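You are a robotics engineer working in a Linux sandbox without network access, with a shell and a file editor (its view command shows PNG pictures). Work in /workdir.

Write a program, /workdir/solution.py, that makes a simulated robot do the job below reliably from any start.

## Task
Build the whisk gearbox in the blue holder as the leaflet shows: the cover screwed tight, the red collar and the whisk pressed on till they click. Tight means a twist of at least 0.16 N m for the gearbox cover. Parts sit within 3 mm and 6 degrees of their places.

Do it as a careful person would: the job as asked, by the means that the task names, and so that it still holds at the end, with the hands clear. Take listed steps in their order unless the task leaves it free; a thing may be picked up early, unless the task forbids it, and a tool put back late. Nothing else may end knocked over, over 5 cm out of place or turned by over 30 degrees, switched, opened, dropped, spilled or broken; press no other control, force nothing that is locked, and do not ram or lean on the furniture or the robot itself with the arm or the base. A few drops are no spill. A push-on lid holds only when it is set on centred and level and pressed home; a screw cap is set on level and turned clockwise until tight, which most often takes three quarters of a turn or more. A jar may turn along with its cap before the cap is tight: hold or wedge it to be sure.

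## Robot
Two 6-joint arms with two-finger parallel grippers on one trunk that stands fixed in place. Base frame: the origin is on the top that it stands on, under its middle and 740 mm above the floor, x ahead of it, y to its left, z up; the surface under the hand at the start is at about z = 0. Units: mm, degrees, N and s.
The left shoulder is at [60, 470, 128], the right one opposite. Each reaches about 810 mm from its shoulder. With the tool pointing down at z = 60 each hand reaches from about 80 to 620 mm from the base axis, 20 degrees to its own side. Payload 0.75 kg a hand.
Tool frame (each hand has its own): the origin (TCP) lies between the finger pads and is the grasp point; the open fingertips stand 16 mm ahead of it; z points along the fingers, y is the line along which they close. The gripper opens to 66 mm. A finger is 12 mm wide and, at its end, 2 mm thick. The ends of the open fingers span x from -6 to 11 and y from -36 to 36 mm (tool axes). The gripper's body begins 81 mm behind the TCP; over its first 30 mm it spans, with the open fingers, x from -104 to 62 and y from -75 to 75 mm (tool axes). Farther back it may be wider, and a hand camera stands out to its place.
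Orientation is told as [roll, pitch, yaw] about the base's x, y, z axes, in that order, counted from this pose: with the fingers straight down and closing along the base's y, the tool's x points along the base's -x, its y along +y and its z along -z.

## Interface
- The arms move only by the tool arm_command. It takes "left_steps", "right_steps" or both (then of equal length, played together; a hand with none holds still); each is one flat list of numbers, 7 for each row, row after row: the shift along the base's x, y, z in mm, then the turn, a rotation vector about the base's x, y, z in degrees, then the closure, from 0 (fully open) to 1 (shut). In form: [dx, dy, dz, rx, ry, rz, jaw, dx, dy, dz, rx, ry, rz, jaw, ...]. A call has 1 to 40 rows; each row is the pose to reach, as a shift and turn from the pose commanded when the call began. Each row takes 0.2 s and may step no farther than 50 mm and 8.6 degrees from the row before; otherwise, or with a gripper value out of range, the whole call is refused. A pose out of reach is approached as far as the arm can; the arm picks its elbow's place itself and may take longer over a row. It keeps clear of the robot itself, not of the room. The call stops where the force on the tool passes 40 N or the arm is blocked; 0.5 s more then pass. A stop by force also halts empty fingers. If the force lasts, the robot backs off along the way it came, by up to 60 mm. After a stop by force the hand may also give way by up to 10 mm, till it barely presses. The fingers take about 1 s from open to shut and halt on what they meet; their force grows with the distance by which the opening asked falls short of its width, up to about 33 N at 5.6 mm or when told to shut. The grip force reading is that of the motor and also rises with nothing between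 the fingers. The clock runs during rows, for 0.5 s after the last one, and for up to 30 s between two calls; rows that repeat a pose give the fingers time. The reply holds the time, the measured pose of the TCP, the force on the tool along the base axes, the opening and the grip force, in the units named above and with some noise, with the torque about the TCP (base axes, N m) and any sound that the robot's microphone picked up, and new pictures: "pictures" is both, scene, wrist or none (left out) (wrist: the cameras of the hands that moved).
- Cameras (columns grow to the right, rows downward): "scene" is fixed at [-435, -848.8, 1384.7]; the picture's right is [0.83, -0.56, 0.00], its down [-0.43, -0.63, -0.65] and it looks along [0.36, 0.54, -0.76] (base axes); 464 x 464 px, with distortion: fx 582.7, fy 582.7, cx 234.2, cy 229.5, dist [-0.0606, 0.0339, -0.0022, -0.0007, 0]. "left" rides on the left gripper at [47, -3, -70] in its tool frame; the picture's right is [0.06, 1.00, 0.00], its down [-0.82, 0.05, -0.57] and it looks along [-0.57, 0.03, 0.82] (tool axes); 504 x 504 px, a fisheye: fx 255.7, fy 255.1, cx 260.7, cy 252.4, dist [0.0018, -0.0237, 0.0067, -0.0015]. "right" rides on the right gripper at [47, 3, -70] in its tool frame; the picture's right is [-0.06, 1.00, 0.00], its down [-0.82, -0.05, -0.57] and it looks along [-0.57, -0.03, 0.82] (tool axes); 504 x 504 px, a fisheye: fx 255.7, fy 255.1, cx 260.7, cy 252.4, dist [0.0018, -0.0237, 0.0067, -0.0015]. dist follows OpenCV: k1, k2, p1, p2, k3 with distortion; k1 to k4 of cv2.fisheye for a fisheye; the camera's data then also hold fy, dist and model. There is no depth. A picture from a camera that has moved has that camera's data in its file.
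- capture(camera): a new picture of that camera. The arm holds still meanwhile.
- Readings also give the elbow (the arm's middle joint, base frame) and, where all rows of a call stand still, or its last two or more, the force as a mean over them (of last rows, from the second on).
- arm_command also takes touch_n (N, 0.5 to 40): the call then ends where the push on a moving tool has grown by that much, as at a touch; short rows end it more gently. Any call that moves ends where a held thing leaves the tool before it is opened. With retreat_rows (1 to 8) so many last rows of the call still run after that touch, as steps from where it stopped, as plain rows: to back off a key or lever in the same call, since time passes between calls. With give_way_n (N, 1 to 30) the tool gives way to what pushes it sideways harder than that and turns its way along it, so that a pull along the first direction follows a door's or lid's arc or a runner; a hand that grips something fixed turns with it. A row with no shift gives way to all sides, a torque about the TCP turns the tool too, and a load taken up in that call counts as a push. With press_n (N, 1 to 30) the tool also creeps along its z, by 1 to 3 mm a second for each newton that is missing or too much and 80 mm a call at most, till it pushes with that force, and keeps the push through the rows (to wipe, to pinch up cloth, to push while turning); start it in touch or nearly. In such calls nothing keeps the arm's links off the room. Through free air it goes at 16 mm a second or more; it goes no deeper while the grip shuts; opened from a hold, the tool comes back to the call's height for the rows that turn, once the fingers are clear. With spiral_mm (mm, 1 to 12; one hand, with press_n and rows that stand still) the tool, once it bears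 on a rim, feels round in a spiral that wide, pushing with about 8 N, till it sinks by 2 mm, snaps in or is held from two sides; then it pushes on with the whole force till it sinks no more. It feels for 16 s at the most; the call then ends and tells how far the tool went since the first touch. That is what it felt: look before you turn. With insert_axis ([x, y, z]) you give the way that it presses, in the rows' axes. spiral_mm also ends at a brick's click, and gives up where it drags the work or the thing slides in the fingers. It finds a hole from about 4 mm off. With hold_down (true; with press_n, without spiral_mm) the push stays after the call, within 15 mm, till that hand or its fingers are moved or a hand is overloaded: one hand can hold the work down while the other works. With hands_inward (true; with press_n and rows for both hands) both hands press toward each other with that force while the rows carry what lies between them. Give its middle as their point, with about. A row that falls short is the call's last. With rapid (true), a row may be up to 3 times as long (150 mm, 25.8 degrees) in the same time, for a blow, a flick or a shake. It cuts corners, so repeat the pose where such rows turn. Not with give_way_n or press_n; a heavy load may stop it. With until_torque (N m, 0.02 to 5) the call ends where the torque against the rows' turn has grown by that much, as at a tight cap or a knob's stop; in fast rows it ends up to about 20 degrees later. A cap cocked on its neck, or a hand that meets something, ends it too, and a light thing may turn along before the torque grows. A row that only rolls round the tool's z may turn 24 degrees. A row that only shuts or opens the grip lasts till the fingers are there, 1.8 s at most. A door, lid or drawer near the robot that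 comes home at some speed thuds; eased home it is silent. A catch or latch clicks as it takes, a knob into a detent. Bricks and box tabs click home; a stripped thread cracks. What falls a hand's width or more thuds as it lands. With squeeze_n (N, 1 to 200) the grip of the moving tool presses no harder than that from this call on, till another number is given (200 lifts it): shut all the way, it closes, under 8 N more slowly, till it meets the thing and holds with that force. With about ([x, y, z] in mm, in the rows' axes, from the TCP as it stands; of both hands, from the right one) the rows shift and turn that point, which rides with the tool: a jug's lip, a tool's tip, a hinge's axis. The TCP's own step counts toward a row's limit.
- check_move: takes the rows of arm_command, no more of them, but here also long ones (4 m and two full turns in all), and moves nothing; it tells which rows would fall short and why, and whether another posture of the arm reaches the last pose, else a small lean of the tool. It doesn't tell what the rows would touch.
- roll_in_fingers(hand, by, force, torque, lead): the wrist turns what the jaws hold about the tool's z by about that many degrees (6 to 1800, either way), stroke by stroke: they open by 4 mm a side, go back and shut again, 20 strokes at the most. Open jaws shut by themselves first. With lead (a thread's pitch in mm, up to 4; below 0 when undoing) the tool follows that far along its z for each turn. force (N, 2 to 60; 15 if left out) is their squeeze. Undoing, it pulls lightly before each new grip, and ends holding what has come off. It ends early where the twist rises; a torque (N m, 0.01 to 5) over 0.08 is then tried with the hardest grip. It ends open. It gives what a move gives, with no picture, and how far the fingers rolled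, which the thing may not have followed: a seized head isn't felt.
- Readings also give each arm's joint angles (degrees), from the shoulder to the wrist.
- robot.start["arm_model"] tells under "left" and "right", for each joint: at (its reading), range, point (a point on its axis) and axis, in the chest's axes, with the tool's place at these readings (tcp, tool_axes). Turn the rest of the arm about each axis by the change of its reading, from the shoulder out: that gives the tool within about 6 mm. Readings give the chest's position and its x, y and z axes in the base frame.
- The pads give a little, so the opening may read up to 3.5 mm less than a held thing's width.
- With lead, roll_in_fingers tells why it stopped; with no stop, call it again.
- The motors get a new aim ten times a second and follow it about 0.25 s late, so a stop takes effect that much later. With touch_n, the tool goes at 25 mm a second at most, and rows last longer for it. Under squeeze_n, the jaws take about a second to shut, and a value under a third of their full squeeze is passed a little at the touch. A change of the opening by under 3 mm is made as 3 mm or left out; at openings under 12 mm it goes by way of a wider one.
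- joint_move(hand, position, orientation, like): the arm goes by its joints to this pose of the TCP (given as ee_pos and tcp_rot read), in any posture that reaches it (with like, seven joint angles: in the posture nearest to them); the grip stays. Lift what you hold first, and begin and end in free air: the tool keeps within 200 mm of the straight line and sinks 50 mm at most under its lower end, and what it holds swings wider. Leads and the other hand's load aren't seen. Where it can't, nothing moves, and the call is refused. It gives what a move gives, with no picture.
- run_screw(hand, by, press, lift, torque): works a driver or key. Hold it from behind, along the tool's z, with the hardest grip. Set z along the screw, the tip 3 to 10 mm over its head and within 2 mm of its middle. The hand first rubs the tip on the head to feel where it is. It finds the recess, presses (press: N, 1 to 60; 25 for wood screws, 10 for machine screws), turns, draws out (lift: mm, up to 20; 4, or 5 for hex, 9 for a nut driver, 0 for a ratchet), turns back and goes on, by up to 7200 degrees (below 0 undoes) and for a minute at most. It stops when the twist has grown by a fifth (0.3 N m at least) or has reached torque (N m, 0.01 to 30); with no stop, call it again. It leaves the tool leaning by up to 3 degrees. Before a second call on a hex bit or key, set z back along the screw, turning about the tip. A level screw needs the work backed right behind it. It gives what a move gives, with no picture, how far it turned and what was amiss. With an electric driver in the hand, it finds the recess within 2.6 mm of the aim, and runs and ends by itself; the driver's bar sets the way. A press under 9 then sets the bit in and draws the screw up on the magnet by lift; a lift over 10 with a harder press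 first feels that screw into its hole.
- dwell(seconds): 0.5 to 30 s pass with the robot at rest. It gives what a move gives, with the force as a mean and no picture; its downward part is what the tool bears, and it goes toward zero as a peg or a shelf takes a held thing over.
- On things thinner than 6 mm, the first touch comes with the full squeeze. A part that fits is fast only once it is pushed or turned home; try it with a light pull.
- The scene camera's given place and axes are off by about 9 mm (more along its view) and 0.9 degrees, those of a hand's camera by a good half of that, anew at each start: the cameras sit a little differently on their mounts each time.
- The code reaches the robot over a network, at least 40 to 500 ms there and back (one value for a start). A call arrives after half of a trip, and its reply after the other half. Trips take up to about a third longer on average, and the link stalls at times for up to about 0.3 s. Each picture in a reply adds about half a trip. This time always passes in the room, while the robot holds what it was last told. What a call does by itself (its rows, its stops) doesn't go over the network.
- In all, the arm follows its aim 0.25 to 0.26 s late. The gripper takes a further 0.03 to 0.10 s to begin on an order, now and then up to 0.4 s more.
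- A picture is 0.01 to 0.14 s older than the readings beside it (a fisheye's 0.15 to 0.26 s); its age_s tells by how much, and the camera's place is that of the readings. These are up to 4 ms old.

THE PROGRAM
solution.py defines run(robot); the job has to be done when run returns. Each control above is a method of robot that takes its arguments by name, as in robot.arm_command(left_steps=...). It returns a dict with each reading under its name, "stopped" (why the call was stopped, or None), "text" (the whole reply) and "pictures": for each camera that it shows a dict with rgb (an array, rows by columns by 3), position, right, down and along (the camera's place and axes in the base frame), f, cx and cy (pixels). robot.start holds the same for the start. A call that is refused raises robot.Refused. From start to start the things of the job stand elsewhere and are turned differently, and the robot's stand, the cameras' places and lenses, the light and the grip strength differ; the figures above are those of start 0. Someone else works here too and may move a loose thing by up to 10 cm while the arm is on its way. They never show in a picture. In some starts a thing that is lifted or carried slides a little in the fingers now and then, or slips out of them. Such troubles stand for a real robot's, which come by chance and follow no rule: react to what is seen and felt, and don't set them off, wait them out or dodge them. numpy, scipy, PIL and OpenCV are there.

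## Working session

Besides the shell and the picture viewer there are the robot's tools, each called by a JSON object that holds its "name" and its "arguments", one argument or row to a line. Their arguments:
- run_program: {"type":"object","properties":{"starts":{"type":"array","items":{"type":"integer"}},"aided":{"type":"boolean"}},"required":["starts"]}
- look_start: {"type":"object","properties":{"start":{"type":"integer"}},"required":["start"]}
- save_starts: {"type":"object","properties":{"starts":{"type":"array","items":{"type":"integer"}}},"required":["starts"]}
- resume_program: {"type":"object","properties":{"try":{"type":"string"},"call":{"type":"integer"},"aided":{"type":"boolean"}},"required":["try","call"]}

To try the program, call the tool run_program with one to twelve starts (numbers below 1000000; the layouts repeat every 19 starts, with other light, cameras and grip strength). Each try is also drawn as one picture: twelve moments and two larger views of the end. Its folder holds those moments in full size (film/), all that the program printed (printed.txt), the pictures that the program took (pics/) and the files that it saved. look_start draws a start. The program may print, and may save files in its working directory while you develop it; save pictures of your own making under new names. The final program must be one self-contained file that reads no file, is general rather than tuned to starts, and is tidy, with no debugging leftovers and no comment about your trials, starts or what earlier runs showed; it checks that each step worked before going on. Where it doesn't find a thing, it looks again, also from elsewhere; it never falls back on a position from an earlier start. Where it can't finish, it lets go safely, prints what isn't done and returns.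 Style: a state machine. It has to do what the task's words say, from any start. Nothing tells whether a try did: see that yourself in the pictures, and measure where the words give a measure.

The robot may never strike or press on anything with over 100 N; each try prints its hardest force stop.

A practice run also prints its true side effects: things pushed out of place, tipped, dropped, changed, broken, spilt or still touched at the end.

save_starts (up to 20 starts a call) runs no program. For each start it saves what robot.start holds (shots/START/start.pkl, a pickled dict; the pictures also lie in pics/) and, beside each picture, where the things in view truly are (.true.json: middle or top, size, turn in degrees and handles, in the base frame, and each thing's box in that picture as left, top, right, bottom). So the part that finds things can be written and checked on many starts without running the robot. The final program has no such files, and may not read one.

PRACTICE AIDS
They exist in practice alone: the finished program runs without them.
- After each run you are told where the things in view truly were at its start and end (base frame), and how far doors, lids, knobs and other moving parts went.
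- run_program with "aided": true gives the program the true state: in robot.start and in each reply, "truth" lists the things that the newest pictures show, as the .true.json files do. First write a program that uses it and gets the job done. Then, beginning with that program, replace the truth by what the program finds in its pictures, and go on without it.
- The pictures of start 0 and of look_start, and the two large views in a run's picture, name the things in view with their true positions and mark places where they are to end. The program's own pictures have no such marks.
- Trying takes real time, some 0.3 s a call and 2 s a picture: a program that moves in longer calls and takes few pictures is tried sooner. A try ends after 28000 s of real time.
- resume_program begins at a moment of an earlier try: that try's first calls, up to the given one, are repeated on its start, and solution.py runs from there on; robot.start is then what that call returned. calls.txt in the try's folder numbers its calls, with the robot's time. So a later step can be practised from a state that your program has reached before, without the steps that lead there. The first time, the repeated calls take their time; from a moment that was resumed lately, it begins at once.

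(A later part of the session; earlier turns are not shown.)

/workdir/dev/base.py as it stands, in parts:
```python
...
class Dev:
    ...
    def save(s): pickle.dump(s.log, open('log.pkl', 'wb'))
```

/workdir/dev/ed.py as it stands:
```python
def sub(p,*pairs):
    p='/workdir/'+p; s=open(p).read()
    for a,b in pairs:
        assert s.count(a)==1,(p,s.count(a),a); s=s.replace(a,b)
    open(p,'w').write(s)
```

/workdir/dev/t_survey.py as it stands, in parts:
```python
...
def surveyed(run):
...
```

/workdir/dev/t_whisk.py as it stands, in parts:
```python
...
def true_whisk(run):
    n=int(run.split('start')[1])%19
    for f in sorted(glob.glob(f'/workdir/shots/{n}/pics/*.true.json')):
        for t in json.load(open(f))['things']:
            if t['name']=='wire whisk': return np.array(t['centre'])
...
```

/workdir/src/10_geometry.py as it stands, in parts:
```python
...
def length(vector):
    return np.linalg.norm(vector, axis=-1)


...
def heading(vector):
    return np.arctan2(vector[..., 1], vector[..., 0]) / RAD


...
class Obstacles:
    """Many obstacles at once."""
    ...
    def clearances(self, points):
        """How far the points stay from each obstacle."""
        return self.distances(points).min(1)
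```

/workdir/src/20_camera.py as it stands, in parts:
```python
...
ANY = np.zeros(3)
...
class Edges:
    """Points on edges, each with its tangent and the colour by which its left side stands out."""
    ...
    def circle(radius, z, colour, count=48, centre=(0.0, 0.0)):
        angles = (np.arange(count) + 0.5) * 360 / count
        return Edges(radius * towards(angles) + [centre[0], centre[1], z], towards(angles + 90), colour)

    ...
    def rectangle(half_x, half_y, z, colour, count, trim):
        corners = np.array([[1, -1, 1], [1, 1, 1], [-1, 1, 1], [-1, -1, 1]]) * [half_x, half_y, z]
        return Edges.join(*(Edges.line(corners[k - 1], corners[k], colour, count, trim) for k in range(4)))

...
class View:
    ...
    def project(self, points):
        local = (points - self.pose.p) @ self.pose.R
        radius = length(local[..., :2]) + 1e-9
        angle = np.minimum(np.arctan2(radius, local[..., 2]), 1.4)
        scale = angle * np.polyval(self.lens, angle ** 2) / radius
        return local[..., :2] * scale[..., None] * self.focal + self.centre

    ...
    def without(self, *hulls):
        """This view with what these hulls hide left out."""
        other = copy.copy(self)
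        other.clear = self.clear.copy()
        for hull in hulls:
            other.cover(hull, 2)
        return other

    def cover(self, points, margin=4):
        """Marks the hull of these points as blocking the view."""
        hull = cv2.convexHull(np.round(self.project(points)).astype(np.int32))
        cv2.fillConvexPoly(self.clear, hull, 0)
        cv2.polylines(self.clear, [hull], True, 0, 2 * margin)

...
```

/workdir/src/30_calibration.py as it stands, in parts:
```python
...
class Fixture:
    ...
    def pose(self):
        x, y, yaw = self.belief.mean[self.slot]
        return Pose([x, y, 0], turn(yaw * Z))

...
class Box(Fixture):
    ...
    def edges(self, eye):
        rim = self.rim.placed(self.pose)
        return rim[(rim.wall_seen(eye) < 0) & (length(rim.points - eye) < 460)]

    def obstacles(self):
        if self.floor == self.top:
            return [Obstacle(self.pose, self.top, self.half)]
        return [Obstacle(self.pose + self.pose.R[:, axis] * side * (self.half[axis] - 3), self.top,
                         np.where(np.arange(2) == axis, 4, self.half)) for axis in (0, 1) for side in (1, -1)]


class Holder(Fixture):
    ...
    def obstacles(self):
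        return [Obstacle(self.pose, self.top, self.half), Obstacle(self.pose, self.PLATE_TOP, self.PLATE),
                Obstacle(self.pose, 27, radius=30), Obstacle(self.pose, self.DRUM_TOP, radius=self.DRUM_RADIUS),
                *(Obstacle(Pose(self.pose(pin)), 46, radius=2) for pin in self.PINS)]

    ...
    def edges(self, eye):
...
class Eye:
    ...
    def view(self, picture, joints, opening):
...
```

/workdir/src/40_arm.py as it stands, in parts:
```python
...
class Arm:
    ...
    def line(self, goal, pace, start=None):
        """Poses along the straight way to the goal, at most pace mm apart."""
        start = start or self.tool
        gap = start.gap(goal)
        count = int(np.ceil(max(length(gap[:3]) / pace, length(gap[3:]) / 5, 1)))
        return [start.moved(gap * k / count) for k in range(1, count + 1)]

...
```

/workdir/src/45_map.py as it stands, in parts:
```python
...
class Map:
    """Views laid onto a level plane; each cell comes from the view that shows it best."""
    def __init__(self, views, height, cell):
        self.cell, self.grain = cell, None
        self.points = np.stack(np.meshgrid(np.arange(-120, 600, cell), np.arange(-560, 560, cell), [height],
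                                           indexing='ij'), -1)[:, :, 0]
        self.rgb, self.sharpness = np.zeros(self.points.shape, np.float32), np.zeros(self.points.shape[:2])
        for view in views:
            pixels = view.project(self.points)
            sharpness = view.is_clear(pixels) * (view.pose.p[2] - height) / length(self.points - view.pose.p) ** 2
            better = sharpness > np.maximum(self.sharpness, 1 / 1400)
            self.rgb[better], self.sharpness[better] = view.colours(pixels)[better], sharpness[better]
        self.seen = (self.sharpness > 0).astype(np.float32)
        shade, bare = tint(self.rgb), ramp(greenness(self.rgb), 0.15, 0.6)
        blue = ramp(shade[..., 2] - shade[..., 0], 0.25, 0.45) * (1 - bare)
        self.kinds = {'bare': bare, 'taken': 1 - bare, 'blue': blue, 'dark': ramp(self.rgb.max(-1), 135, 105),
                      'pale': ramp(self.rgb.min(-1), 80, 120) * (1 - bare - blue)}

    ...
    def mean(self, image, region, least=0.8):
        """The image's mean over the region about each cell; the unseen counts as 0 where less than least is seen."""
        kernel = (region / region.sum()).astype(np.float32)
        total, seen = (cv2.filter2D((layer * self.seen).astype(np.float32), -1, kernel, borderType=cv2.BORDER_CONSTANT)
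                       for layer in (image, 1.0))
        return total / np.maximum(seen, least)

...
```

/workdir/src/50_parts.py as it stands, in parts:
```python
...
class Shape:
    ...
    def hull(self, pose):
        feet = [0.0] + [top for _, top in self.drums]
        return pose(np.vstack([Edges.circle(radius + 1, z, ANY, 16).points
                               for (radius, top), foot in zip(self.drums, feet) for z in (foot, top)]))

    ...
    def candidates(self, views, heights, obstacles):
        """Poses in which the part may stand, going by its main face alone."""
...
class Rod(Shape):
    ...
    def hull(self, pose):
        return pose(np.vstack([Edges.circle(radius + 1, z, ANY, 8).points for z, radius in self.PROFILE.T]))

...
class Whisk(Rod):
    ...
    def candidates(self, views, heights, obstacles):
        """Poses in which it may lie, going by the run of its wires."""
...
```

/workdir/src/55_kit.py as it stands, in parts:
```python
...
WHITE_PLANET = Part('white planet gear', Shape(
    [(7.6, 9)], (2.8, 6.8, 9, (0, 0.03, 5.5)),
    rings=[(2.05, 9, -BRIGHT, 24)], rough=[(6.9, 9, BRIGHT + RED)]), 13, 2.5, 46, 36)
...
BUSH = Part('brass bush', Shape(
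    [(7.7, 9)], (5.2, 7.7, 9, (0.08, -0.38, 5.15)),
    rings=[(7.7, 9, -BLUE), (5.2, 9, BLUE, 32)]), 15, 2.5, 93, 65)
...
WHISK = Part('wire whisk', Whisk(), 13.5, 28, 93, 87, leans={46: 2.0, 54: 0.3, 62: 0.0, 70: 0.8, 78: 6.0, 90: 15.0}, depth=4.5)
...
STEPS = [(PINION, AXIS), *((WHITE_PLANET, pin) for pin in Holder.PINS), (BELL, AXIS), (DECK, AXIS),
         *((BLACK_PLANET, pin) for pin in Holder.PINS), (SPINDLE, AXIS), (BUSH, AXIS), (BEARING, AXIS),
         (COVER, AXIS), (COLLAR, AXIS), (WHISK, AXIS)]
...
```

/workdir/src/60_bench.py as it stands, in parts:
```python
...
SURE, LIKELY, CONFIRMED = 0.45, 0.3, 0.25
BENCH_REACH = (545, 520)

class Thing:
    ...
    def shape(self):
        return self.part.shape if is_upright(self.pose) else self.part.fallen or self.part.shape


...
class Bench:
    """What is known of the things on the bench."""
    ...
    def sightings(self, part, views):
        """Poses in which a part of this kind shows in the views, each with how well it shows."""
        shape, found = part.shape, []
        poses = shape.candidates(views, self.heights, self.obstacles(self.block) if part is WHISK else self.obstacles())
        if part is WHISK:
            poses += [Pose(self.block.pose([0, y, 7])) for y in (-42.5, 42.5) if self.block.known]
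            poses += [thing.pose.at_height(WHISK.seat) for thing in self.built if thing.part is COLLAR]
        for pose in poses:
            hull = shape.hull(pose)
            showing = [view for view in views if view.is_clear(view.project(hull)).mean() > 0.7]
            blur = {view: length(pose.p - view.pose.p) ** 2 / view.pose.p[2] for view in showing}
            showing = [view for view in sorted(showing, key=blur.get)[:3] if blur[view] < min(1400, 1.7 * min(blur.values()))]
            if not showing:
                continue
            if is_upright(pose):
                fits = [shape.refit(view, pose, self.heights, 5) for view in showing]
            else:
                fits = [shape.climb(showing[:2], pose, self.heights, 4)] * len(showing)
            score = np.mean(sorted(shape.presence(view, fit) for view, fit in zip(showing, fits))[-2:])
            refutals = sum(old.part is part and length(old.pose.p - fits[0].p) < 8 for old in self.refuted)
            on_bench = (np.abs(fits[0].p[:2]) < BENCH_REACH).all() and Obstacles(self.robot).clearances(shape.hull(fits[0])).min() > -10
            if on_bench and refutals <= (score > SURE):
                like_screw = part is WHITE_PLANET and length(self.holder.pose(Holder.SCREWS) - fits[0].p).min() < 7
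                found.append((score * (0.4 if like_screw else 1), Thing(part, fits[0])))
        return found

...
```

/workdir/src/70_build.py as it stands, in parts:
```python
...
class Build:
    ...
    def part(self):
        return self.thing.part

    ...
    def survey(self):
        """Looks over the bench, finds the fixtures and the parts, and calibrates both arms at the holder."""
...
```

```bash
cd /workdir; cat src/30_calibration.py | sed -n 1,120p; cat dev/t_whisk.py dev/t_survey.py dev/dry.py
```

```text
# ---------------------------------------------------------------- fixtures and calibration

class Fixture:
    """A thing that stays in its place and whose edges show where a camera is.

    looks: how it looks from above, as boxes (kind of colour, half x, half y), each painted over the last.
    """

    def __init__(self, belief, half, top, colour, looks):
        self.belief, self.half, self.top, self.looks = belief, np.array(half), top, looks
        self.rim = Edges.rectangle(*half, top, colour, 20, 7)
        self.slot = belief.allot([100.0, 100.0, 100.0])
        self.known = False

    @property
    def pose(self):
        x, y, yaw = self.belief.mean[self.slot]
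        return Pose([x, y, 0], turn(yaw * Z))

    def put(self, pose):
        self.belief.reset(self.slot, [*pose.p[:2], heading(pose.R[:, 0])], [40.0, 40.0, 10.0])
        self.known = True

    def covers(self, points, margin=0.0):
        return self.known & (np.abs(self.pose.inverse()(points)[..., :2]) < self.half + margin).all(-1)


class Box(Fixture):
    """A tray, or the block for the whisk; floor is the height at which things lie on it."""

    def __init__(self, belief, half, top, floor, colour, looks):
        super().__init__(belief, half, top, colour, looks)
        self.floor, self.colour = floor, colour

    def coarse(self, view):
        """The view in which to seek the edges from afar: only what stands out from the bench shows."""
        return view.showing(-60 * greenness(view.smooth)[..., None] * self.colour / (self.colour @ self.colour))

    def edges(self, eye):
        rim = self.rim.placed(self.pose)
        return rim[(rim.wall_seen(eye) < 0) & (length(rim.points - eye) < 460)]

    def obstacles(self):
        if self.floor == self.top:
            return [Obstacle(self.pose, self.top, self.half)]
        return [Obstacle(self.pose + self.pose.R[:, axis] * side * (self.half[axis] - 3), self.top,
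                         np.where(np.arange(2) == axis, 4, self.half)) for axis in (0, 1) for side in (1, -1)]


class Holder(Fixture):
    """The blue block on its plate, with the gear base; built holds the radius and top of what stands on that."""

    PLATE, PLATE_TOP = np.array([37.5, 61.45]), 6.0
    DRUM_RADIUS, DRUM_TOP = 25.65, 36.0
    PINS = 12.6 * towards([0, 120, 240])
    SCREWS = np.array([[x, y, 6.0] for x in (-27, 27) for y in (-54, 54)])

    def __init__(self, belief):
        looks = [('bare', 66, 52), (None, 50, 70), ('blue', 33, 41), (None, 32, 32), ('dark', 15, 15)]
        super().__init__(belief, (38.1, 45.95), 20.0, BLUE, looks)
        self.floor = self.top
        plate = Edges.rectangle(*self.PLATE, self.PLATE_TOP, RED + BRIGHT, 16, 3)
        self.plate = plate[np.abs(plate.points[:, 1]) > self.half[1] + 3]
        drum = Edges.circle(self.DRUM_RADIUS, self.DRUM_TOP, -BLUE - BRIGHT)
        self.drum = drum[np.abs(wrap(heading(drum.points), 120)) > 22]
        self.built = []

    def obstacles(self):
        return [Obstacle(self.pose, self.top, self.half), Obstacle(self.pose, self.PLATE_TOP, self.PLATE),
                Obstacle(self.pose, 27, radius=30), Obstacle(self.pose, self.DRUM_TOP, radius=self.DRUM_RADIUS),
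                *(Obstacle(Pose(self.pose(pin)), 46, radius=2) for pin in self.PINS)]

    def coarse(self, view):
        """The view in which to seek the edges from afar: light and shade are taken out."""
        return view.showing(100 * tint(view.smooth))

    def edges(self, eye):
        eye = self.pose.inverse()(eye)
        plate = self.plate[self.plate.wall_seen(eye) < 0.15]
        past_block = plate.points + (eye - plate.points) * (self.top - self.PLATE_TOP) / (eye[2] - self.PLATE_TOP)
        plate = plate[np.abs(past_block[:, 1]) > self.half[1] + 2]
        edges = Edges.join(self.rim[self.rim.wall_seen(eye) < 0.01], plate)
        edges = edges[~behind_cylinder(edges.points, eye, np.zeros(3), 30.5, 27.0)]
        edges = edges[~behind_cylinder(edges.points, eye, np.zeros(3), self.DRUM_RADIUS + 1.5, self.DRUM_TOP + 3)]
        edges = Edges.join(edges, self.drum[self.drum.wall_seen(eye) < -0.15])
        for radius, top in self.built:
            edges = edges[~behind_cylinder(edges.points, eye, np.zeros(3), radius + 1.5, top)]
        return edges.placed(self.pose)


class Belief:
    """A Gaussian estimate of the arms' errors, the cameras' mounts and the fixtures' places."""

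    def __init__(self):
        self.mean, self.spread = np.zeros(0), np.zeros((0, 0))

    def allot(self, deviations):
        slot = slice(len(self.mean), len(self.mean) + len(deviations))
        self.mean = np.pad(self.mean, (0, len(deviations)))
        self.spread = np.pad(self.spread, (0, len(deviations)))
        self.reset(slot, 0.0, deviations)
        return slot

    def reset(self, slot, mean, deviations):
        self.fade(slot, 0.0, deviations)
        self.mean[slot] = mean

    def saved(self):
        return self.mean.copy(), self.spread.copy()

    def restore(self, saved):
        self.mean, self.spread = saved[0].copy(), saved[1].copy()

    def loosen(self, slot, deviations):
        self.spread[slot, slot] += np.diag(np.square(deviations))

    def fade(self, slot, kept, deviations):
        """Lets these values drift back towards zero, keeping a share of what was known."""
        self.mean[slot] *= kept
        self.spread[slot, :] *= kept
import sys; sys.path.insert(0,'/workdir/dev')
from t_survey import *
import time
def true_whisk(run):
    n=int(run.split('start')[1])%19
    for f in sorted(glob.glob(f'/workdir/shots/{n}/pics/*.true.json')):
        for t in json.load(open(f))['things']:
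            if t['name']=='wire whisk': return np.array(t['centre'])
def parts(view,pose):
    sh=WHISK.shape
    wires,handle=(view.alignment(e,np.zeros((1,3)))[0] for e in (sh.wires.placed(pose),Edges.join(*sh.groups(pose,view.pose.p,True)[:3])))
    m=[view.alignment(sh.wires[k*19:k*19+19].placed(pose),np.zeros((1,3)))[0] for k in range(10)]
    return np.r_[wires,handle,np.sort(m)[:5].mean()]
for run in sys.argv[1:]:
    t0=time.time(); be,V=surveyed(run); be.loose=[]; T=true_whisk(run); out=[]
    for s,t in sorted(be.sightings(WHISK,V),key=lambda p:-p[0])[:3]:
        ok=length(t.pose([0,0,69.5])[:2]-T[:2])<25
        show=[v for v in V if v.is_clear(v.project(t.shape.hull(t.pose))).mean()>.7]; v=min(show,key=lambda v:length(t.pose.p-v.pose.p)**2/v.pose.p[2])
        out.append(f'{"T" if ok else "f"}{s:.2f}{parts(v,t.pose)}b{length(t.pose.p-v.pose.p)**2/v.pose.p[2]:.0f}')
    print(run,*out,round(time.time()-t0),flush=True)
"t_survey.py RUN... : replays the survey's looks; keeps (bench, views) in /tmp/sv/RUN.pkl"
from replay import *
import re
os.makedirs('/tmp/sv',exist_ok=True)
def surveyed(run):
    path=f'/tmp/sv/{run}.pkl'
    if not os.path.exists(path):
        L=readlog(run); n=min(int(re.findall(r'state_(\d+)',f)[0]) for f in glob.glob(f'/workdir/runs/{run}/state_*.pkl'))
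        b=Build(Fake(L)); views=[a.look(afresh=True) for a in b.arms]
        for name,k,o in L[1:n+1]:
            for a in b.arms:
                if name=='arm_command' and a.side+'_steps' in k:
                    a.read(o)
                    if a.picture: views.append(a.look(afresh=True))
        for v in views: v.eye.place(v)
        pickle.dump((b.bench,views),open(path,'wb'))
    return pickle.load(open(path,'rb'))
if __name__=='__main__':
  for run in sys.argv[1:]:
    be,V=surveyed(run); be.robot=Bench().robot; be.survey([p for p,_ in STEPS],V); be.loose=[t for t in be.loose if t.part is not WHISK]
    print(run,len(V),len(be.loose),[(round(float(s),2),t.pose([0,0,69.5]).round().tolist(),int(heading(t.pose.R[:,2]))) for s,t in sorted(be.sightings(WHISK,V),key=lambda p:-p[0])[:4]])
"dry.py LAYOUT... : plans the whole job on true positions with a perfect arm and no vision"
import sys; sys.path.insert(0,'/workdir/dev')
from replay import *
import re
import time,types,traceback
np.set_printoptions(precision=0)
def truth(n):
    T = {}
    for f in sorted(glob.glob(f'/workdir/shots/{n % 19}/pics/*.true.json')):
        for t in json.load(open(f))['things']:
            if all(length(np.array(t['centre']) - u['centre']) > 5 for u in T.get(t['name'], [])): T.setdefault(t['name'], []).append(t)
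    return T
class R:
    class Refused(Exception): pass
    def check_move(s,**k): return {'text':''}
def follow(self,poses,*a,**k):
    q=self.true_joints
    for p in poses:
        q=self.chain.solve(p,q)
        if q is None: raise Trouble('unreachable')
        self.least=min(getattr(self,'least',99),q[4])
    self.joints=q; self.reply['stopped']='torque' if 'until_torque' in k and B.turned>1000 else None
    if self.reply['stopped']: self.joints=self.chain.solve(B.stroke[0],B.arm.chain.reach(B.stroke[0]))
    if k.get('push',0)>11: self.bench.clicked=True
    if self.asked_opening>0: self.opening=self.asked_opening
    self.aims=self.joints
def stand(self,*a,**k): self.opening=self.asked_opening or (B.part.width if B.wanted and not (B.bench.built and not B.bench.built[-1].done) else 57)
Arm.follow=follow; Arm.stand=stand
Arm.look=lambda self,**k: types.SimpleNamespace(pose=self.tool@self.eye.in_tool(),without=lambda *a:None,tool=self.tool)
Bench.confirm=lambda *a: True; Bench.shift_of=lambda *a: 0; Bench.showing=lambda *a: 1
def measure_hold(self,view,slack):
    axis = unit(self.held.R[:, 2] * [1, 0, 1]); axes=np.array([np.cross(Y, axis), Y, axis]).T
    if self.part is not DECK: self.held=Pose(self.held.p,axes)
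Build.measure_hold=measure_hold
_best=Build.go_to_best
def best(self,options):
    o=_best(self,options); self.cost=o.cost; self.op=o.opening; return o
Build.go_to_best=best
def setup(run):
    global B
    old,V=pickle.load(open(f'/tmp/sv/{run}.pkl','rb')); old.robot=Bench().robot; old.survey([p for p,_ in STEPS],V)
    r=R(); r.start=pickle.load(open(f'/workdir/runs/{run}/log.pkl','rb'))[2]; B=b=Build(r); be=b.bench
    for f,g in zip([be.holder]+be.boxes,[old.holder]+old.boxes):
        if g.known: f.put(g.pose)
    be.leaflet,be.loose=old.leaflet,old.loose
    return b,None
def dry(n,prep=None,only=None):
    b,T=setup(n); t0=time.time(); out=[]; be=b.bench; be.surveyed=True
    if prep: prep(b)
    state=b.approach
    while state:
        name=state.__name__
        if name=='search': out.append(f'SEARCH {b.wanted[0].name}'); break
        try: state=state()
        except Trouble as t: out.append(f'[{name}: {t}]'); state=b.recover(t) if b.troubles<2 else None; continue
        lean=np.degrees(np.arccos(min(1,-b.arm.tool.R[2,2])))
        if name=='approach' and hasattr(b,'cost'): out.append(f' {b.part.name[:2]}{b.part.name.split()[1][:2]}:{b.arm.side[0]}{b.cost:.0f}'+(f'/{lean:.0f}°' if lean>5 else '')+(f'/m{b.op-b.part.width:.0f}' if b.op-b.part.width<18 else ''))
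        if name in('put_down','reach_cover','reach_top') or (name=='carry' and b.part is WHISK): out.append(f' {name}:{b.arm.side[0]}{b.cost:.0f}/{lean:.0f}°')
        if only and len(be.built)>=only: break
    print(n,''.join(out),'| j4',[round(getattr(a,'least',99)) for a in b.arms],f'{time.time()-t0:.0f}s',flush=True)
if __name__=='__main__':
    for n in sys.argv[1:]:
        try: dry(n)
        except Exception: print(n,traceback.format_exc())
```

```bash
cd /workdir; cat dev/ed.py; ls /tmp/sv; time python dev/t_whisk.py 037_start103 037_start110 037_start106 032_start8
```

```text
def sub(p,*pairs):
    p='/workdir/'+p; s=open(p).read()
    for a,b in pairs:
        assert s.count(a)==1,(p,s.count(a),a); s=s.replace(a,b)
    open(p,'w').write(s)
032_start8.pkl
037_start100.pkl
037_start101.pkl
037_start102.pkl
037_start103.pkl
037_start104.pkl
037_start105.pkl
037_start106.pkl
037_start107.pkl
037_start108.pkl
037_start109.pkl
037_start110.pkl
037_start111.pkl
037_start103 f0.40[0.3  0.39 0.13]b314 f0.30[0.24 0.27 0.08]b287 f0.29[0.27 0.45 0.13]b315 6
037_start110 f0.29[0.24 0.3  0.05]b159 f0.29[0.24 0.3  0.05]b159 f0.23[0.23 0.31 0.04]b158 6
037_start106 f0.45[0.34 0.43 0.25]b426 T0.44[0.46 0.41 0.38]b294 f0.42[0.33 0.52 0.24]b426 5
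032_start8 T0.57[0.48 0.69 0.43]b408 T0.57[0.48 0.69 0.43]b408 f0.38[0.26 0.34 0.12]b305 5
real	0m21.147s
user	0m20.530s
sys	0m0.405s
```

```bash
cd /workdir; cat src/40_arm.py; sed -n 120,245p src/30_calibration.py
```

```text
# ---------------------------------------------------------------- arms

FINGERTIP = np.array([4.1, 0.0, 15.6])
FULL_OPENING = 66.0


class Trouble(Exception):
    """A step did not work out; it may be tried again."""


class OutOfReach(Trouble):
    """No arm can get to a place."""


def finger_outline(opening, sides=(0, 1)):
    """Points on the fingers' inner (0) and outer (1) sides, in the tool frame."""
    z = np.r_[np.arange(16, -20, -4), np.arange(-24, -81, -8)]
    levels = [-81, -45, -15, 0, 16]
    rear, front, thickness = (np.interp(z, levels, sizes) for sizes in
                              ([-30, -23, -12.5, -7, -1], [30, 21, 15, 12, 9.3], [42, 33, 16, 9, 2.5]))
    return np.vstack([np.stack([x, finger * (opening / 2 + side * thickness), z], 1)
                      for finger in (1, -1) for x in (rear, (rear + front) / 2, front) for side in sides])


def hand_outline(opening):
    """Points on the fingers, the gripper's body, the camera and the wrist, in the tool frame."""
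    body = np.stack(np.meshgrid(np.linspace(-104, 62, 9), np.linspace(-75, 75, 8), [-81, -125]), -1).reshape(-1, 3)
    camera = [[x, y, -60] for x in (42, 66) for y in (-20, 0, 20)]
    wrist = [Edges.circle(50, z, ANY, 10).points for z in (-160, -200, -240)]
    return np.vstack([finger_outline(min(opening, FULL_OPENING)), body, camera, *wrist])


class Arm:
    """Moves one hand to true poses, allowing for the arm's errors and its joints' friction."""

    MOST_ROWS, MOST_INWARD_SWING, CRUISE = 40, 75.0, 85.0
    DEGREES_PER_NM = np.array([0.15, 0.15, 0.15, 0.3, 0.2, 0.5])

    def __init__(self, robot, side, bench):
        self.robot, self.side, self.bench = robot, side, bench
        self.chain = Chain(robot.start, side)
        self.sign = np.sign(self.chain.shoulder[1])
        self.home = Pose([240, 300 * self.sign, 200], tool_axes(-20 * self.sign))
        self.asked_opening = FULL_OPENING
        self.load = None
        self.read(robot.start)
        self.aims = self.idle_aims()
        self.eye = Eye(bench.belief, self.chain, self.picture, self.chain.forward(self.joints))
        self.eye.fit_fingers(self.picture, self.opening)

    def read(self, reply):
        self.reply, self.picture = reply, (reply.get('pictures') or {}).get(self.side)
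        told = Pose(self.reading('ee_pos'), tool_axes(*self.reading('tcp_rot')[::-1]))
        rounded = self.reading('joint angles')[Chain.JOINTS]
        exact = self.chain.solve(told, rounded)
        self.joints = exact if exact is not None and np.abs(exact - rounded).max() < 0.5 else rounded
        self.opening = float(self.reading('opening'))
        self.bench.clicked |= 'snap' in str(reply.get('heard'))

    def reading(self, name):
        return np.array(self.reply[f'{self.side}_{name}'], float)

    @property
    def true_joints(self):
        return self.joints + self.eye.bias(self.joints)

    @property
    def tool(self):
        return self.chain.forward(self.true_joints)

    def give(self, pose):
        """How far each joint's aim lies from it to bear the weight, and how far it must lead to overcome friction."""
        reach = length((pose.p - self.chain.shoulder)[:2])
        return (np.array([0, -0.0019 * reach, 0, 0, 0, 0]),
                np.array([0.12, max(0.25, 0.0026 * reach - 0.4), 0.37, 0.16, 0.22, 0.14]))

    def idle_aims(self):
        return self.joints + self.give(self.chain.forward(self.joints))[0]

    def line(self, goal, pace, start=None):
        """Poses along the straight way to the goal, at most pace mm apart."""
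        start = start or self.tool
        gap = start.gap(goal)
        count = int(np.ceil(max(length(gap[:3]) / pace, length(gap[3:]) / 5, 1)))
        return [start.moved(gap * k / count) for k in range(1, count + 1)]

    def bend(self, joints):
        """How far each joint's aim must lead for the fingertips to push down with one newton."""
        tool, points, axes = self.chain.links(joints)
        return self.DEGREES_PER_NM * dot(axes, np.cross(tool(FINGERTIP) - points, -Z)) / 1000

    def rows(self, poses, push=0.0):
        """The rows that take the tool through these poses, with the joints' aims and their readings in the last.

        push: the downward force that builds up on the way.
        """
        joints, true, origin, rows = self.joints, self.true_joints, self.chain.forward(self.aims), []
        lead = self.aims - joints - self.give(origin)[0]
        for pose, force in zip(poses, np.minimum(np.linspace(0, 1.4 * push, len(poses)), push)):
            true = self.chain.solve(pose, true)
            if true is None:
                raise Trouble('a place is out of reach')
            following = true - self.eye.bias(true - self.eye.bias(joints))
            sag, play = self.give(pose)
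            sag = sag + force * self.bend(true)
            lead = np.clip(np.clip(lead, -play, play) + 12 * (following - joints), -play, play)
            joints = following
            row = np.r_[origin.gap(self.chain.forward(joints + sag + lead)), 1 - self.asked_opening / FULL_OPENING]
            if rows and length(row[3:6] - rows[-1][3:6]) > 180:
                row[3:6] -= 360 * unit(row[3:6])
            rows.append(row)
        count = int(max(length(rows[0][:3]) / 45, length(rows[0][3:6]) / 8)) + 1
        easing = [np.r_[rows[0][:6] * k / count, rows[0][6]] for k in range(1, count)]
        return np.array(easing + rows), joints + sag + lead, joints

    def steps(self, rows):
        return {f'{self.side}_steps': [float(value) for value in np.ravel(rows)]}

    def follow(self, poses, look=False, rest=1, contact=False, push=0.0, **options):
        """Plays the poses, one a row; with contact, the hand may end pressed against something."""
        rows, aims, expected = self.rows(poses + poses[-1:] * (rest + look), push)
        if len(rows) > self.MOST_ROWS and len(poses) > 1:
            self.follow(poses[:len(poses) // 2], False, 0, contact, push, **options)
            if not self.reply['stopped']:
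                self.follow(poses[len(poses) // 2:], look, rest, contact, push, **options)
            return
        self.read(self.robot.arm_command(**self.steps(rows), pictures='wrist' if look else 'none', **options))
        error, stopped = self.joints - expected, self.reply['stopped']
        self.aims = aims if contact else aims + 0.4 * error / max(1.0, np.abs(error).max())
        if not stopped and ('out of reach' in self.reply['text'] or (np.abs(error).max() > 5 and not contact)):
            stopped = 'the arm falls short'
        if stopped:
            self.aims = self.idle_aims()
            harmless = 'torque' in stopped if 'until_torque' in options else 'left the tool' in stopped and self.load is None
            if not harmless:
                raise Trouble(stopped)
            if not contact:
                self.move(poses[-1], 5, look=look)

    def move(self, goal, pace=30.0, **options):
        self.follow(self.line(goal, pace), **options)

    def settle(self, goal, tolerance, pace=4.0):
        """Moves to the goal and corrects till it is within the tolerance along the tool's axes."""
        for count in range(-1, 6):
            miss = np.abs((goal.p - self.tool.p) @ goal.R)
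            if (miss < np.multiply(tolerance, 1 + 0.08 * count ** 2)).all():
                return
            if count == 5 or (count > 0 and miss.max() > 6):
                break
            self.move(goal, pace)
        raise Trouble('something is in the way of the hand')

    def stand(self, look=False, **options):
        """A call whose rows stand still."""
        row = [0, 0, 0, 0, 0, 0, 1 - self.asked_opening / FULL_OPENING]
        self.read(self.robot.arm_command(**self.steps([row] * 3), pictures='wrist' if look else 'none', **options))

    def set_opening(self, opening, squeeze=200, look=False):
        """Works the fingers while the hand stands still."""
        self.asked_opening = min(opening, FULL_OPENING)
        self.stand(look, squeeze_n=squeeze)

    def look(self, afresh=False):
        """The hand camera's view from where the arm stands; afresh, the fixtures are sought all over it."""
        picture, self.picture = self.picture or self.robot.capture(camera=self.side)['pictures'][self.side], None
        view = self.eye.view(picture, self.joints, self.opening)
        self.bench.learn(view, afresh, self.load)
        return view

    def awkwardness(self, pose, rise=0.0, twist=0.0):
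        """How ill the pose, and one as much higher as rise, suit the arm; twist is the wrist's roll wished for."""
        joints = self.chain.reach(pose + rise * Z)
        low = self.chain.reach(pose) if rise and joints is not None else joints
        if low is None:
            return np.inf
        swing = joints[0] - self.eye.bias(joints)[0] - self.MOST_INWARD_SWING
        elbow, wrist = joints[2], min(joints[4], low[4])
        if swing > 0 or elbow < 18 or wrist < 15 or abs(joints[3] - low[3]) > 90:
            return np.inf
        strains = [(45 - elbow) / 10, (35 - wrist) / 8, (joints[4] - 104) / 6, swing + 2, abs(joints[5] - twist) / 70]
        return np.square(np.maximum(strains, 0)).sum()

    def route(self, goal, obstacles):
        """Poses that go up, across as low as is safe, and down to the goal."""
        start, best, least = self.tool, None, np.inf
        outline = hand_outline(max(self.opening, self.asked_opening))
        outline = outline if self.load is None else np.vstack([outline, self.load])
        for detour in ([], [self.home]):
            for height in np.arange(min(start.p[2], goal.p[2]), 300, 15):
                up, *others = (pose.at_height(max(height, pose.p[2])) for pose in (start, *detour, goal))
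                joints = [self.chain.solve(up, self.true_joints)] + [self.chain.reach(pose) for pose in others]
                if any(angles is None for angles in joints) or height / 2 > least:
                    break
                joints[0] = np.clip(joints[0], *(self.chain.limits + self.eye.bias(joints[0])[:, None] + [4, -4]).T)
                up = self.chain.forward(joints[0])
                across = [pose for ends in zip(joints, joints[1:]) for pose in self.chain.sweep(*ends, 30)]
                points = np.array([pose(outline) for pose in [up] + across])
                room = obstacles.clearances(points)
                low = max(0.0, self.CRUISE - points[..., 2].min(1).max()) * (length((goal.p - start.p)[:2]) > 60)
                cost = np.square(np.maximum(0, 25 - room)).sum() + height / 2 + 2 * low + 100 * len(detour)
                if room.min() > 2 and cost < least:
                    best, least = self.line(up, 15) + across + self.line(goal, 15, across[-1]), cost
        return best

    def can_follow(self, poses):
        """Whether the robot expects to get through these poses."""
        rows = self.rows(poses)[0]
        rows = rows[::-(len(rows) // self.MOST_ROWS + 1)][::-1]
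        return 'fall short' not in self.robot.check_move(**self.steps(rows))['text']

    def travel(self, goal, obstacles, onward=(), **options):
        """Goes to the goal if there is a way there and on through the onward poses; tells whether it did."""
        poses = self.route(goal, obstacles)
        if poses is None or not self.can_follow(poses + list(onward)):
            return False
        self.follow(poses, **options)
        return True
        self.spread[slot, :] *= kept
        self.spread[:, slot] *= kept
        self.spread[slot, slot] += np.diag(np.square(deviations)) * (1 - kept ** 2)

    def update(self, measure, reaches):
        """Takes in one picture; measure(reach) gives slopes, distances and weights at the present mean."""
        start, knowledge = self.mean.copy(), np.linalg.inv(self.spread)
        for reach in reaches:
            slope, distance, weight = measure(reach)
            total = knowledge + slope.T @ (slope * weight[:, None])
            self.mean += np.linalg.solve(total, slope.T @ (weight * distance) - knowledge @ (self.mean - start))
        self.spread = np.linalg.inv(total)


class Eye:
    """An arm's hand camera, and what its pictures have told about that arm's errors."""

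    WANDER = np.array([0.08, 0.2, 0.2, 0.25, 0.25, 0.2])

    def __init__(self, belief, chain, picture, tool):
        self.belief, self.chain = belief, chain
        self.offset = belief.allot([2.5] * 6)
        self.wander = belief.allot(self.WANDER)
        self.mount = belief.allot([4.0] * 3 + [0.5] * 3)
        axes = np.array([picture['right'], picture['down'], picture['along']]).T
        self.told_mount = tool.inverse() @ Pose(picture['position'], turn(turn_vector(axes)))
        self.gains = first_balance(picture['rgb'])
        self.last_joints = np.zeros(6)

    def memory(self, joints):
        """The share of the error seen in the last picture that still holds at these joint angles."""
        return np.exp(-length(joints - self.last_joints) / 60)

    def bias(self, joints):
        """True joint angles less read ones."""
        return self.belief.mean[self.offset] + self.memory(joints) * self.belief.mean[self.wander]

    def in_tool(self):
        return self.told_mount.moved(self.belief.mean[self.mount])

    def fit_fingers(self, picture, opening):
        """Finds the camera's place on the hand from the outline of the empty fingers."""
        view, outline = View(picture, self.in_tool(), self.gains), []
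        for side in (1, -1):
            corners = ((FINGER_OUTLINE + opening / 2 * Y) * [1, side, 1])
            for start, end, count in zip(corners, corners[1:], (14, 5, 20)):
                ends = (start, end)[::side]
                outline.append(Edges.line(*ends, -BRIGHT, count, 0.1 * length(end - start)))
        outline = Edges.join(*outline)
        light = view.showing(cv2.GaussianBlur(70 * ramp(view.rgb.max(-1, keepdims=True), 80, 120).repeat(3, -1), (0, 0), 3))
        shift = np.zeros(3)
        for step, count in ((2.0, 13), (0.7, 4)):
            shifts = shift + step * np.mgrid[-count:count + 1, -count:count + 1, -count:count + 1].reshape(3, -1).T
            shift = shifts[light.contrast(outline, -shifts).argmax()]
        self.belief.mean[self.mount][:3] = shift

        def measure(reach):
            view.pose = self.in_tool()
            distance, slope, found = view.match(outline, reach, 15)
            slopes = np.zeros((len(outline), len(self.belief.mean)))
            slopes[:, self.mount] = -np.hstack([slope, np.cross(outline.points - view.pose.p, slope) * RAD])
            return slopes, distance, edge_weights(distance, found, reach)

        self.belief.update(measure, (6, 4, 3, 2, 2))

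    def place(self, view):
        """Gives the view the pose that is now believed."""
        view.tool = self.chain.forward(view.joints + self.bias(view.joints))
        view.pose = view.tool @ self.in_tool()

    def view(self, picture, joints, opening):
        view = View(picture, self.in_tool(), self.gains)
        finger = np.vstack([FINGER_OUTLINE, FINGER_ROOT]) + opening / 2 * Y
        finger = np.linspace(finger, np.roll(finger, 1, 0), 5).reshape(-1, 3)
        for side in (1, -1):
            view.cover(finger * [1, side, 1])
        view.eye, view.joints, view.matched = self, joints, {}
        self.place(view)
        return view

    def learn(self, view, fixtures, hints, load):
        """Fits the fixtures in a view, leaving out those that do not fit.

        hints: roughly the pixels of some fixtures' rims; load: points in the tool frame that hide them.
        """
        self.belief.fade(self.wander, 0.95 * self.memory(view.joints), self.WANDER)
        self.last_joints = view.joints
        fixtures, before, free = list(fixtures), self.belief.saved(), view.clear.copy()
        if load is not None:
            view.cover(view.tool(load))
        coarse = {fixture: fixture.coarse(view) for fixture in fixtures}

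        def measure(reach):
            tool, points, axes = self.chain.links(view.joints + self.bias(view.joints))
            view.pose = tool @ self.in_tool()
            by_joint = np.vstack([np.cross(axes, view.pose.p - points).T * RAD, axes.T])
            rows, view.matched = [(np.zeros((0, len(self.belief.mean))), np.zeros(0), np.zeros(0))], {}
            for fixture in fixtures:
                edges = view.visible(fixture.edges(view.pose.p))
                if reach > 15 and fixture in hints:
                    edges = fixture.rim.placed(fixture.pose)
                    pixels, across, slope = view.crossing(edges)
                    distance, found = dot(hints[fixture] - pixels, across), np.ones(len(edges), bool)
                elif reach <= 15 and len(edges) >= 12:
                    coarse[fixture].pose = view.pose
                    distance, slope, found = (coarse[fixture] if reach > 3 else view).match(edges, reach)
                else:
                    continue
                by_camera = -np.hstack([slope, np.cross(edges.points - view.pose.p, slope) * RAD])
                slopes = np.zeros((len(edges), len(self.belief.mean)))
                slopes[:, self.offset] = slopes[:, self.wander] = by_camera @ by_joint
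                slopes[:, self.mount] = by_camera @ np.kron(np.eye(2), tool.R)
                slopes[:, fixture.slot] = np.c_[slope[:, :2], np.cross(edges.points - fixture.pose.p, slope)[:, 2] * RAD]
                rows.append((slopes, distance, edge_weights(distance, found, reach)))
                view.matched[fixture] = (found & (np.abs(distance) < 1)).mean(), len(edges)
            return tuple(np.concatenate(column) for column in zip(*rows))

        while True:
            self.belief.update(measure, (40, 30, 20, 15, 10, 6, 4, 3, 2, 2)[0 if hints else 4:])
            worst = min(view.matched, key=view.matched.get, default=None)
            if worst is None or view.matched[worst][0] > 0.6:
                break
            fixtures.remove(worst)
            self.belief.restore(before)
        view.clear = free
        self.place(view)
```

```bash
cd /workdir; cat > /tmp/e1.py <<'EOF'
import sys; sys.path.insert(0,'/workdir/dev')
from ed import sub
sub('src/20_camera.py',
('''    def cover(self, points, margin=4):''','''    def without_lines(self, *loops):
        """This view with what lies along these closed lines left out."""
        other = self.without()
        cv2.polylines(other.clear, [np.round(self.project(loop)).astype(np.int32) for loop in loops], True, 0, 7)
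        return other

    def cover(self, points, margin=4):'''))
sub('src/30_calibration.py',
('''    def covers(self, points, margin=0.0):''','''    def lines(self):
        """Closed lines along its long edges."""
        levels = [(0, 0), (0, self.top)] + [(7, self.top), (7, self.floor)] * (self.floor < self.top)
        return [self.pose(Edges.rectangle(*(self.half - inset), z, ANY, 12, 0).points) for inset, z in levels]

    def covers(self, points, margin=0.0):'''))
sub('src/60_bench.py',
('''        shape, found = part.shape, []
        poses = shape.candidates(views, self.heights, self.obstacles(self.block) if part is WHISK else self.obstacles())
        if part is WHISK:
''','''        shape, found = part.shape, []
        lines = [line for fixture in self.fixtures if fixture.known and part is WHISK for line in fixture.lines()]
        plain = {view: view.without_lines(*lines) for view in views}
        poses = shape.candidates(plain.values(), self.heights, self.obstacles(self.block) if part is WHISK else self.obstacles())
        if part is WHISK:
'''),
('''            showing = [view for view in sorted(showing, key=blur.get)[:3] if''','''            showing = [plain[view] for view in sorted(showing, key=blur.get)[:3] if'''))
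EOF
python /tmp/e1.py; time python dev/t_whisk.py 037_start103 037_start110 037_start106 032_start8
```

```text
037_start103 T0.54[0.43 0.7  0.37]b405 T0.54[0.43 0.7  0.37]b405 T0.54[0.44 0.7  0.37]b405 4
037_start110 T0.49[0.4  0.59 0.33]b260 f0.42[0.26 0.66 0.07]b476 f0.41[0.35 0.48 0.25]b421 4
037_start106 f0.45[0.34 0.43 0.25]b426 f0.42[0.33 0.52 0.24]b426 f0.41[0.35 0.43 0.25]b425 5
032_start8 T0.57[0.48 0.69 0.43]b408 T0.57[0.48 0.69 0.43]b408 T0.56[0.48 0.7  0.43]b408 4
real	0m16.217s
user	0m15.758s
sys	0m0.360s
```

```bash
cd /workdir; cat > /tmp/t1.py <<'EOF'
import sys; sys.path.insert(0,'/workdir/dev')
sys.argv=sys.argv[:1]+sys.argv[1:]
runs=sys.argv[1:]; sys.argv=sys.argv[:1]
from t_whisk import *
from PIL import Image
ims=[]
for run in runs:
    be,V=surveyed(run); be.robot=Bench().robot; be.survey([p for p,_ in STEPS],V); be.loose=[t for t in be.loose if t.part is not WHISK]
    T=true_whisk(run); print(run,T,len(be.leaflet))
    m=Map(V,10,2.0); im=np.clip(m.rgb,0,255).astype(np.uint8).copy()
    for s,t in sorted(be.sightings(WHISK,V),key=lambda p:-p[0]):
        print(round(s,2),t.pose([0,0,69.5]).round(),int(heading(t.pose.R[:,2])))
        a,b=[(int((p[1]+560)/2),int((p[0]+120)/2)) for p in (t.pose.p,t.pose([0,0,139]))]
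        cv2.line(im,a,b,(255,0,0),1); cv2.circle(im,b,3,(255,0,0))
    ims.append(im)
Image.fromarray(cv2.resize(np.vstack(ims),None,fx=1.6,fy=1.6)).save('/workdir/v/a.png')
EOF
python /tmp/t1.py 037_start106 037_start110
```

```text
037_start106 [331. -32.  77.] 1
0.36 [-98. -36.  15.] -77
0.35 [321. -33.  77.] 0
0.31 [-104.  -75.   15.] -82
0.28 [-106.   54.   15.] 92
0.12 [-105. -156.   15.] 88
0.11 [-105.   55.   15.] 91
0.11 [-106. -128.   15.] 89
0.1 [-105.  175.   15.] -87
0.09 [-105.  147.   15.] -85
0.09 [334.  48.  77.] 0
037_start110 [346. -93.  26.] 1
0.49 [347. -93.  24.] 6
0.47 [346. -92.  24.] 6
0.32 [359. -91.  24.] 17
0.31 [360. -96.  24.] 10
0.16 [450. -59.  15.] -159
0.14 [438. -93.  15.] -179
0.14 [440. -92.  15.] -179
0.11 [439. -80.  15.] -171
0.07 [308.   5.  77.] 0
0.05 [319. -74.  77.] 0
```

View /workdir/v/a.png

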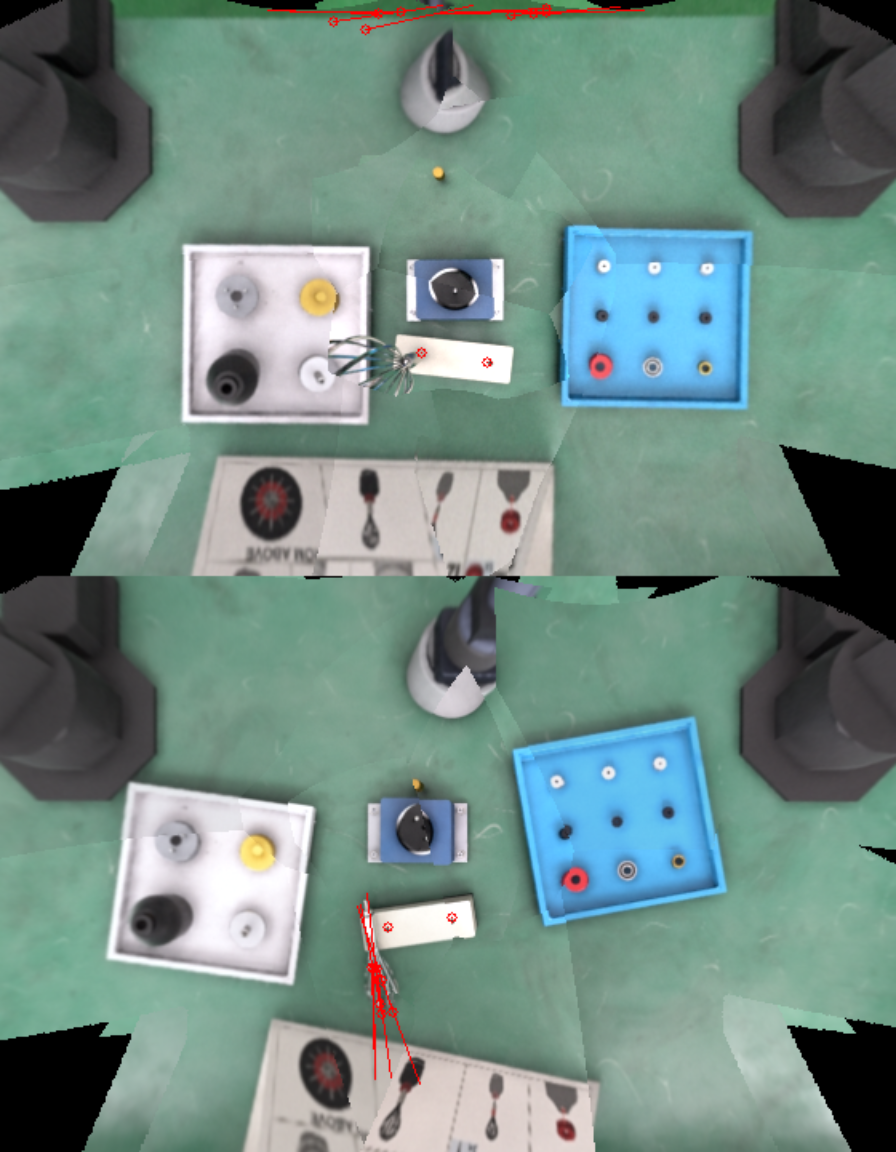

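```bash
cd /workdir; sed -i 's/np.arange(-120, 600, cell)/np.arange(-84, 600, cell)/' src/45_map.py; sed -i 's/+120)/+84)/' /tmp/t1.py; rm /tmp/sv/037_start10[26].pkl /tmp/sv/037_start110.pkl; cat > /tmp/t2.py <<'EOF'
import sys; sys.path.insert(0,'/workdir/dev')
runs=sys.argv[1:]; sys.argv=sys.argv[:1]
from t_whisk import *
for run in runs:
    be,V=surveyed(run); be.robot=Bench().robot; be.survey([p for p,_ in STEPS],V); n=len(be.loose); be.loose=[t for t in be.loose if t.part is not WHISK]
    T=true_whisk(run); out=[]
    for s,t in sorted(be.sightings(WHISK,V),key=lambda p:-p[0])[:4]:
        d=length(t.pose([0,0,69.5])[:2]-T[:2]); out.append(f'{"T" if d<25 else "f"}{s:.2f}({d:.0f})')
    print(run,n,*out,flush=True)
EOF
(python /tmp/t2.py 037_start10{0,1,2,3,4,5} > /tmp/o1 &  python /tmp/t2.py 037_start10{6,7,8,9} 037_start11{0,1} > /tmp/o2; wait); cat /tmp/o1 /tmp/o2
```

```text
037_start100 15 T0.56(4) T0.56(7) T0.54(8) T0.52(15)
037_start101 15 T0.57(6) T0.54(6) T0.54(7) f0.36(80)
037_start102 15 T0.57(10) T0.57(10) T0.57(10) T0.51(10)
037_start103 15 T0.54(4) T0.54(4) T0.54(3) T0.54(3)
037_start104 15 T0.57(7) T0.57(7) T0.57(7) T0.52(17)
037_start105 15 T0.50(5) T0.48(3) T0.45(2) T0.41(3)
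037_start106 15 f0.36(130) f0.35(142) T0.35(10) f0.16(43)
037_start107 15 T0.44(8) T0.43(8) T0.41(9) T0.22(22)
037_start108 15 T0.54(7) T0.54(7) T0.54(6) T0.54(7)
037_start109 15 T0.61(5) T0.61(5) T0.61(5) T0.61(5)
037_start110 15 T0.49(1) T0.47(1) T0.32(13) T0.31(14)
037_start111 14 T0.55(7) T0.55(10) T0.54(9) T0.54(9)
```

```bash
cd /workdir; cat > /tmp/e1.py <<'EOF'
import sys; sys.path.insert(0,'/workdir/dev')
from ed import sub
sub('src/60_bench.py',
('BENCH_REACH = (545, 520)','BENCH_MIDDLE, BENCH_REACH = (235, 0), (310, 520)'),
('''            on_bench = (np.abs(fits[0].p[:2]) < BENCH_REACH).all() and Obstacles(self.robot).clearances(shape.hull(fits[0])).min() > -10
''','''            hull = shape.hull(fits[0])
            on_bench = (np.abs(hull.mean(0)[:2] - BENCH_MIDDLE) < BENCH_REACH).all() and Obstacles(self.robot).clearances(hull).min() > -10
'''))
EOF
python /tmp/e1.py; python /tmp/t2.py 037_start106; cat > /tmp/t3.py <<'EOF'
import sys; sys.path.insert(0,'/workdir/dev')
runs=sys.argv[1:]; sys.argv=sys.argv[:1]
from t_whisk import *
for run in runs:
    be,V=surveyed(run); be.robot=Bench().robot; be.survey([p for p,_ in STEPS],V)
    print([(t.part.name,t.pose.p.round().tolist()) for t in be.loose])
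    be.loose=[]
    for part in (WHITE_PLANET,BUSH):
        print(part.name,[(round(float(s),2),t.pose.p.round().tolist()) for s,t in be.sightings(part,V)])
    m=Map(V,12,1.0); from PIL import Image
    Image.fromarray(np.clip(m.rgb,0,255).astype(np.uint8)).save('/workdir/v/a.png')
EOF
python /tmp/t3.py 037_start111
```

```text
037_start106 15 f0.36(130) f0.35(142) T0.35(10) f0.16(43)
[('gearbox cover', [327.0, -372.0, 4.0]), ('black planet gear', [205.0, 124.0, 4.0]), ('nose collar', [266.0, 114.0, 4.0]), ('yellow bell gear', [207.0, -303.0, 4.0]), ('black planet gear', [226.0, 251.0, 4.0]), ('black planet gear', [216.0, 187.0, 4.0]), ('white planet gear', [145.0, 133.0, 4.0]), ('pin deck', [236.0, -399.0, 4.0]), ('white planet gear', [155.0, 198.0, 4.0]), ('brass pinion', [358.0, 10.0, 0.0]), ('spindle bearing', [278.0, 177.0, 4.0]), ('white planet gear', [387.0, -170.0, -0.0]), ('spindle gear', [299.0, -275.0, 4.0]), ('wire whisk', [389.0, -177.0, 28.0])]
white planet gear [(0.27, [219.0, -141.0, 6.0]), (0.19, [218.0, -33.0, 6.0]), (0.21, [272.0, -32.0, 6.0]), (0.28, [275.0, -142.0, 6.0]), (0.23, [303.0, -284.0, 4.0]), (0.81, [145.0, 133.0, 4.0]), (0.77, [155.0, 198.0, 4.0]), (0.41, [387.0, -170.0, -0.0])]
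brass bush [(0.1, [362.0, 8.0, 0.0]), (0.08, [200.0, -291.0, 4.0]), (0.28, [287.0, 242.0, 4.0]), (0.09, [197.0, -311.0, 4.0]), (0.09, [197.0, -311.0, 4.0]), (0.14, [212.0, -288.0, 4.0]), (0.1, [204.0, -308.0, 4.0]), (0.09, [204.0, -308.0, 4.0])]
```

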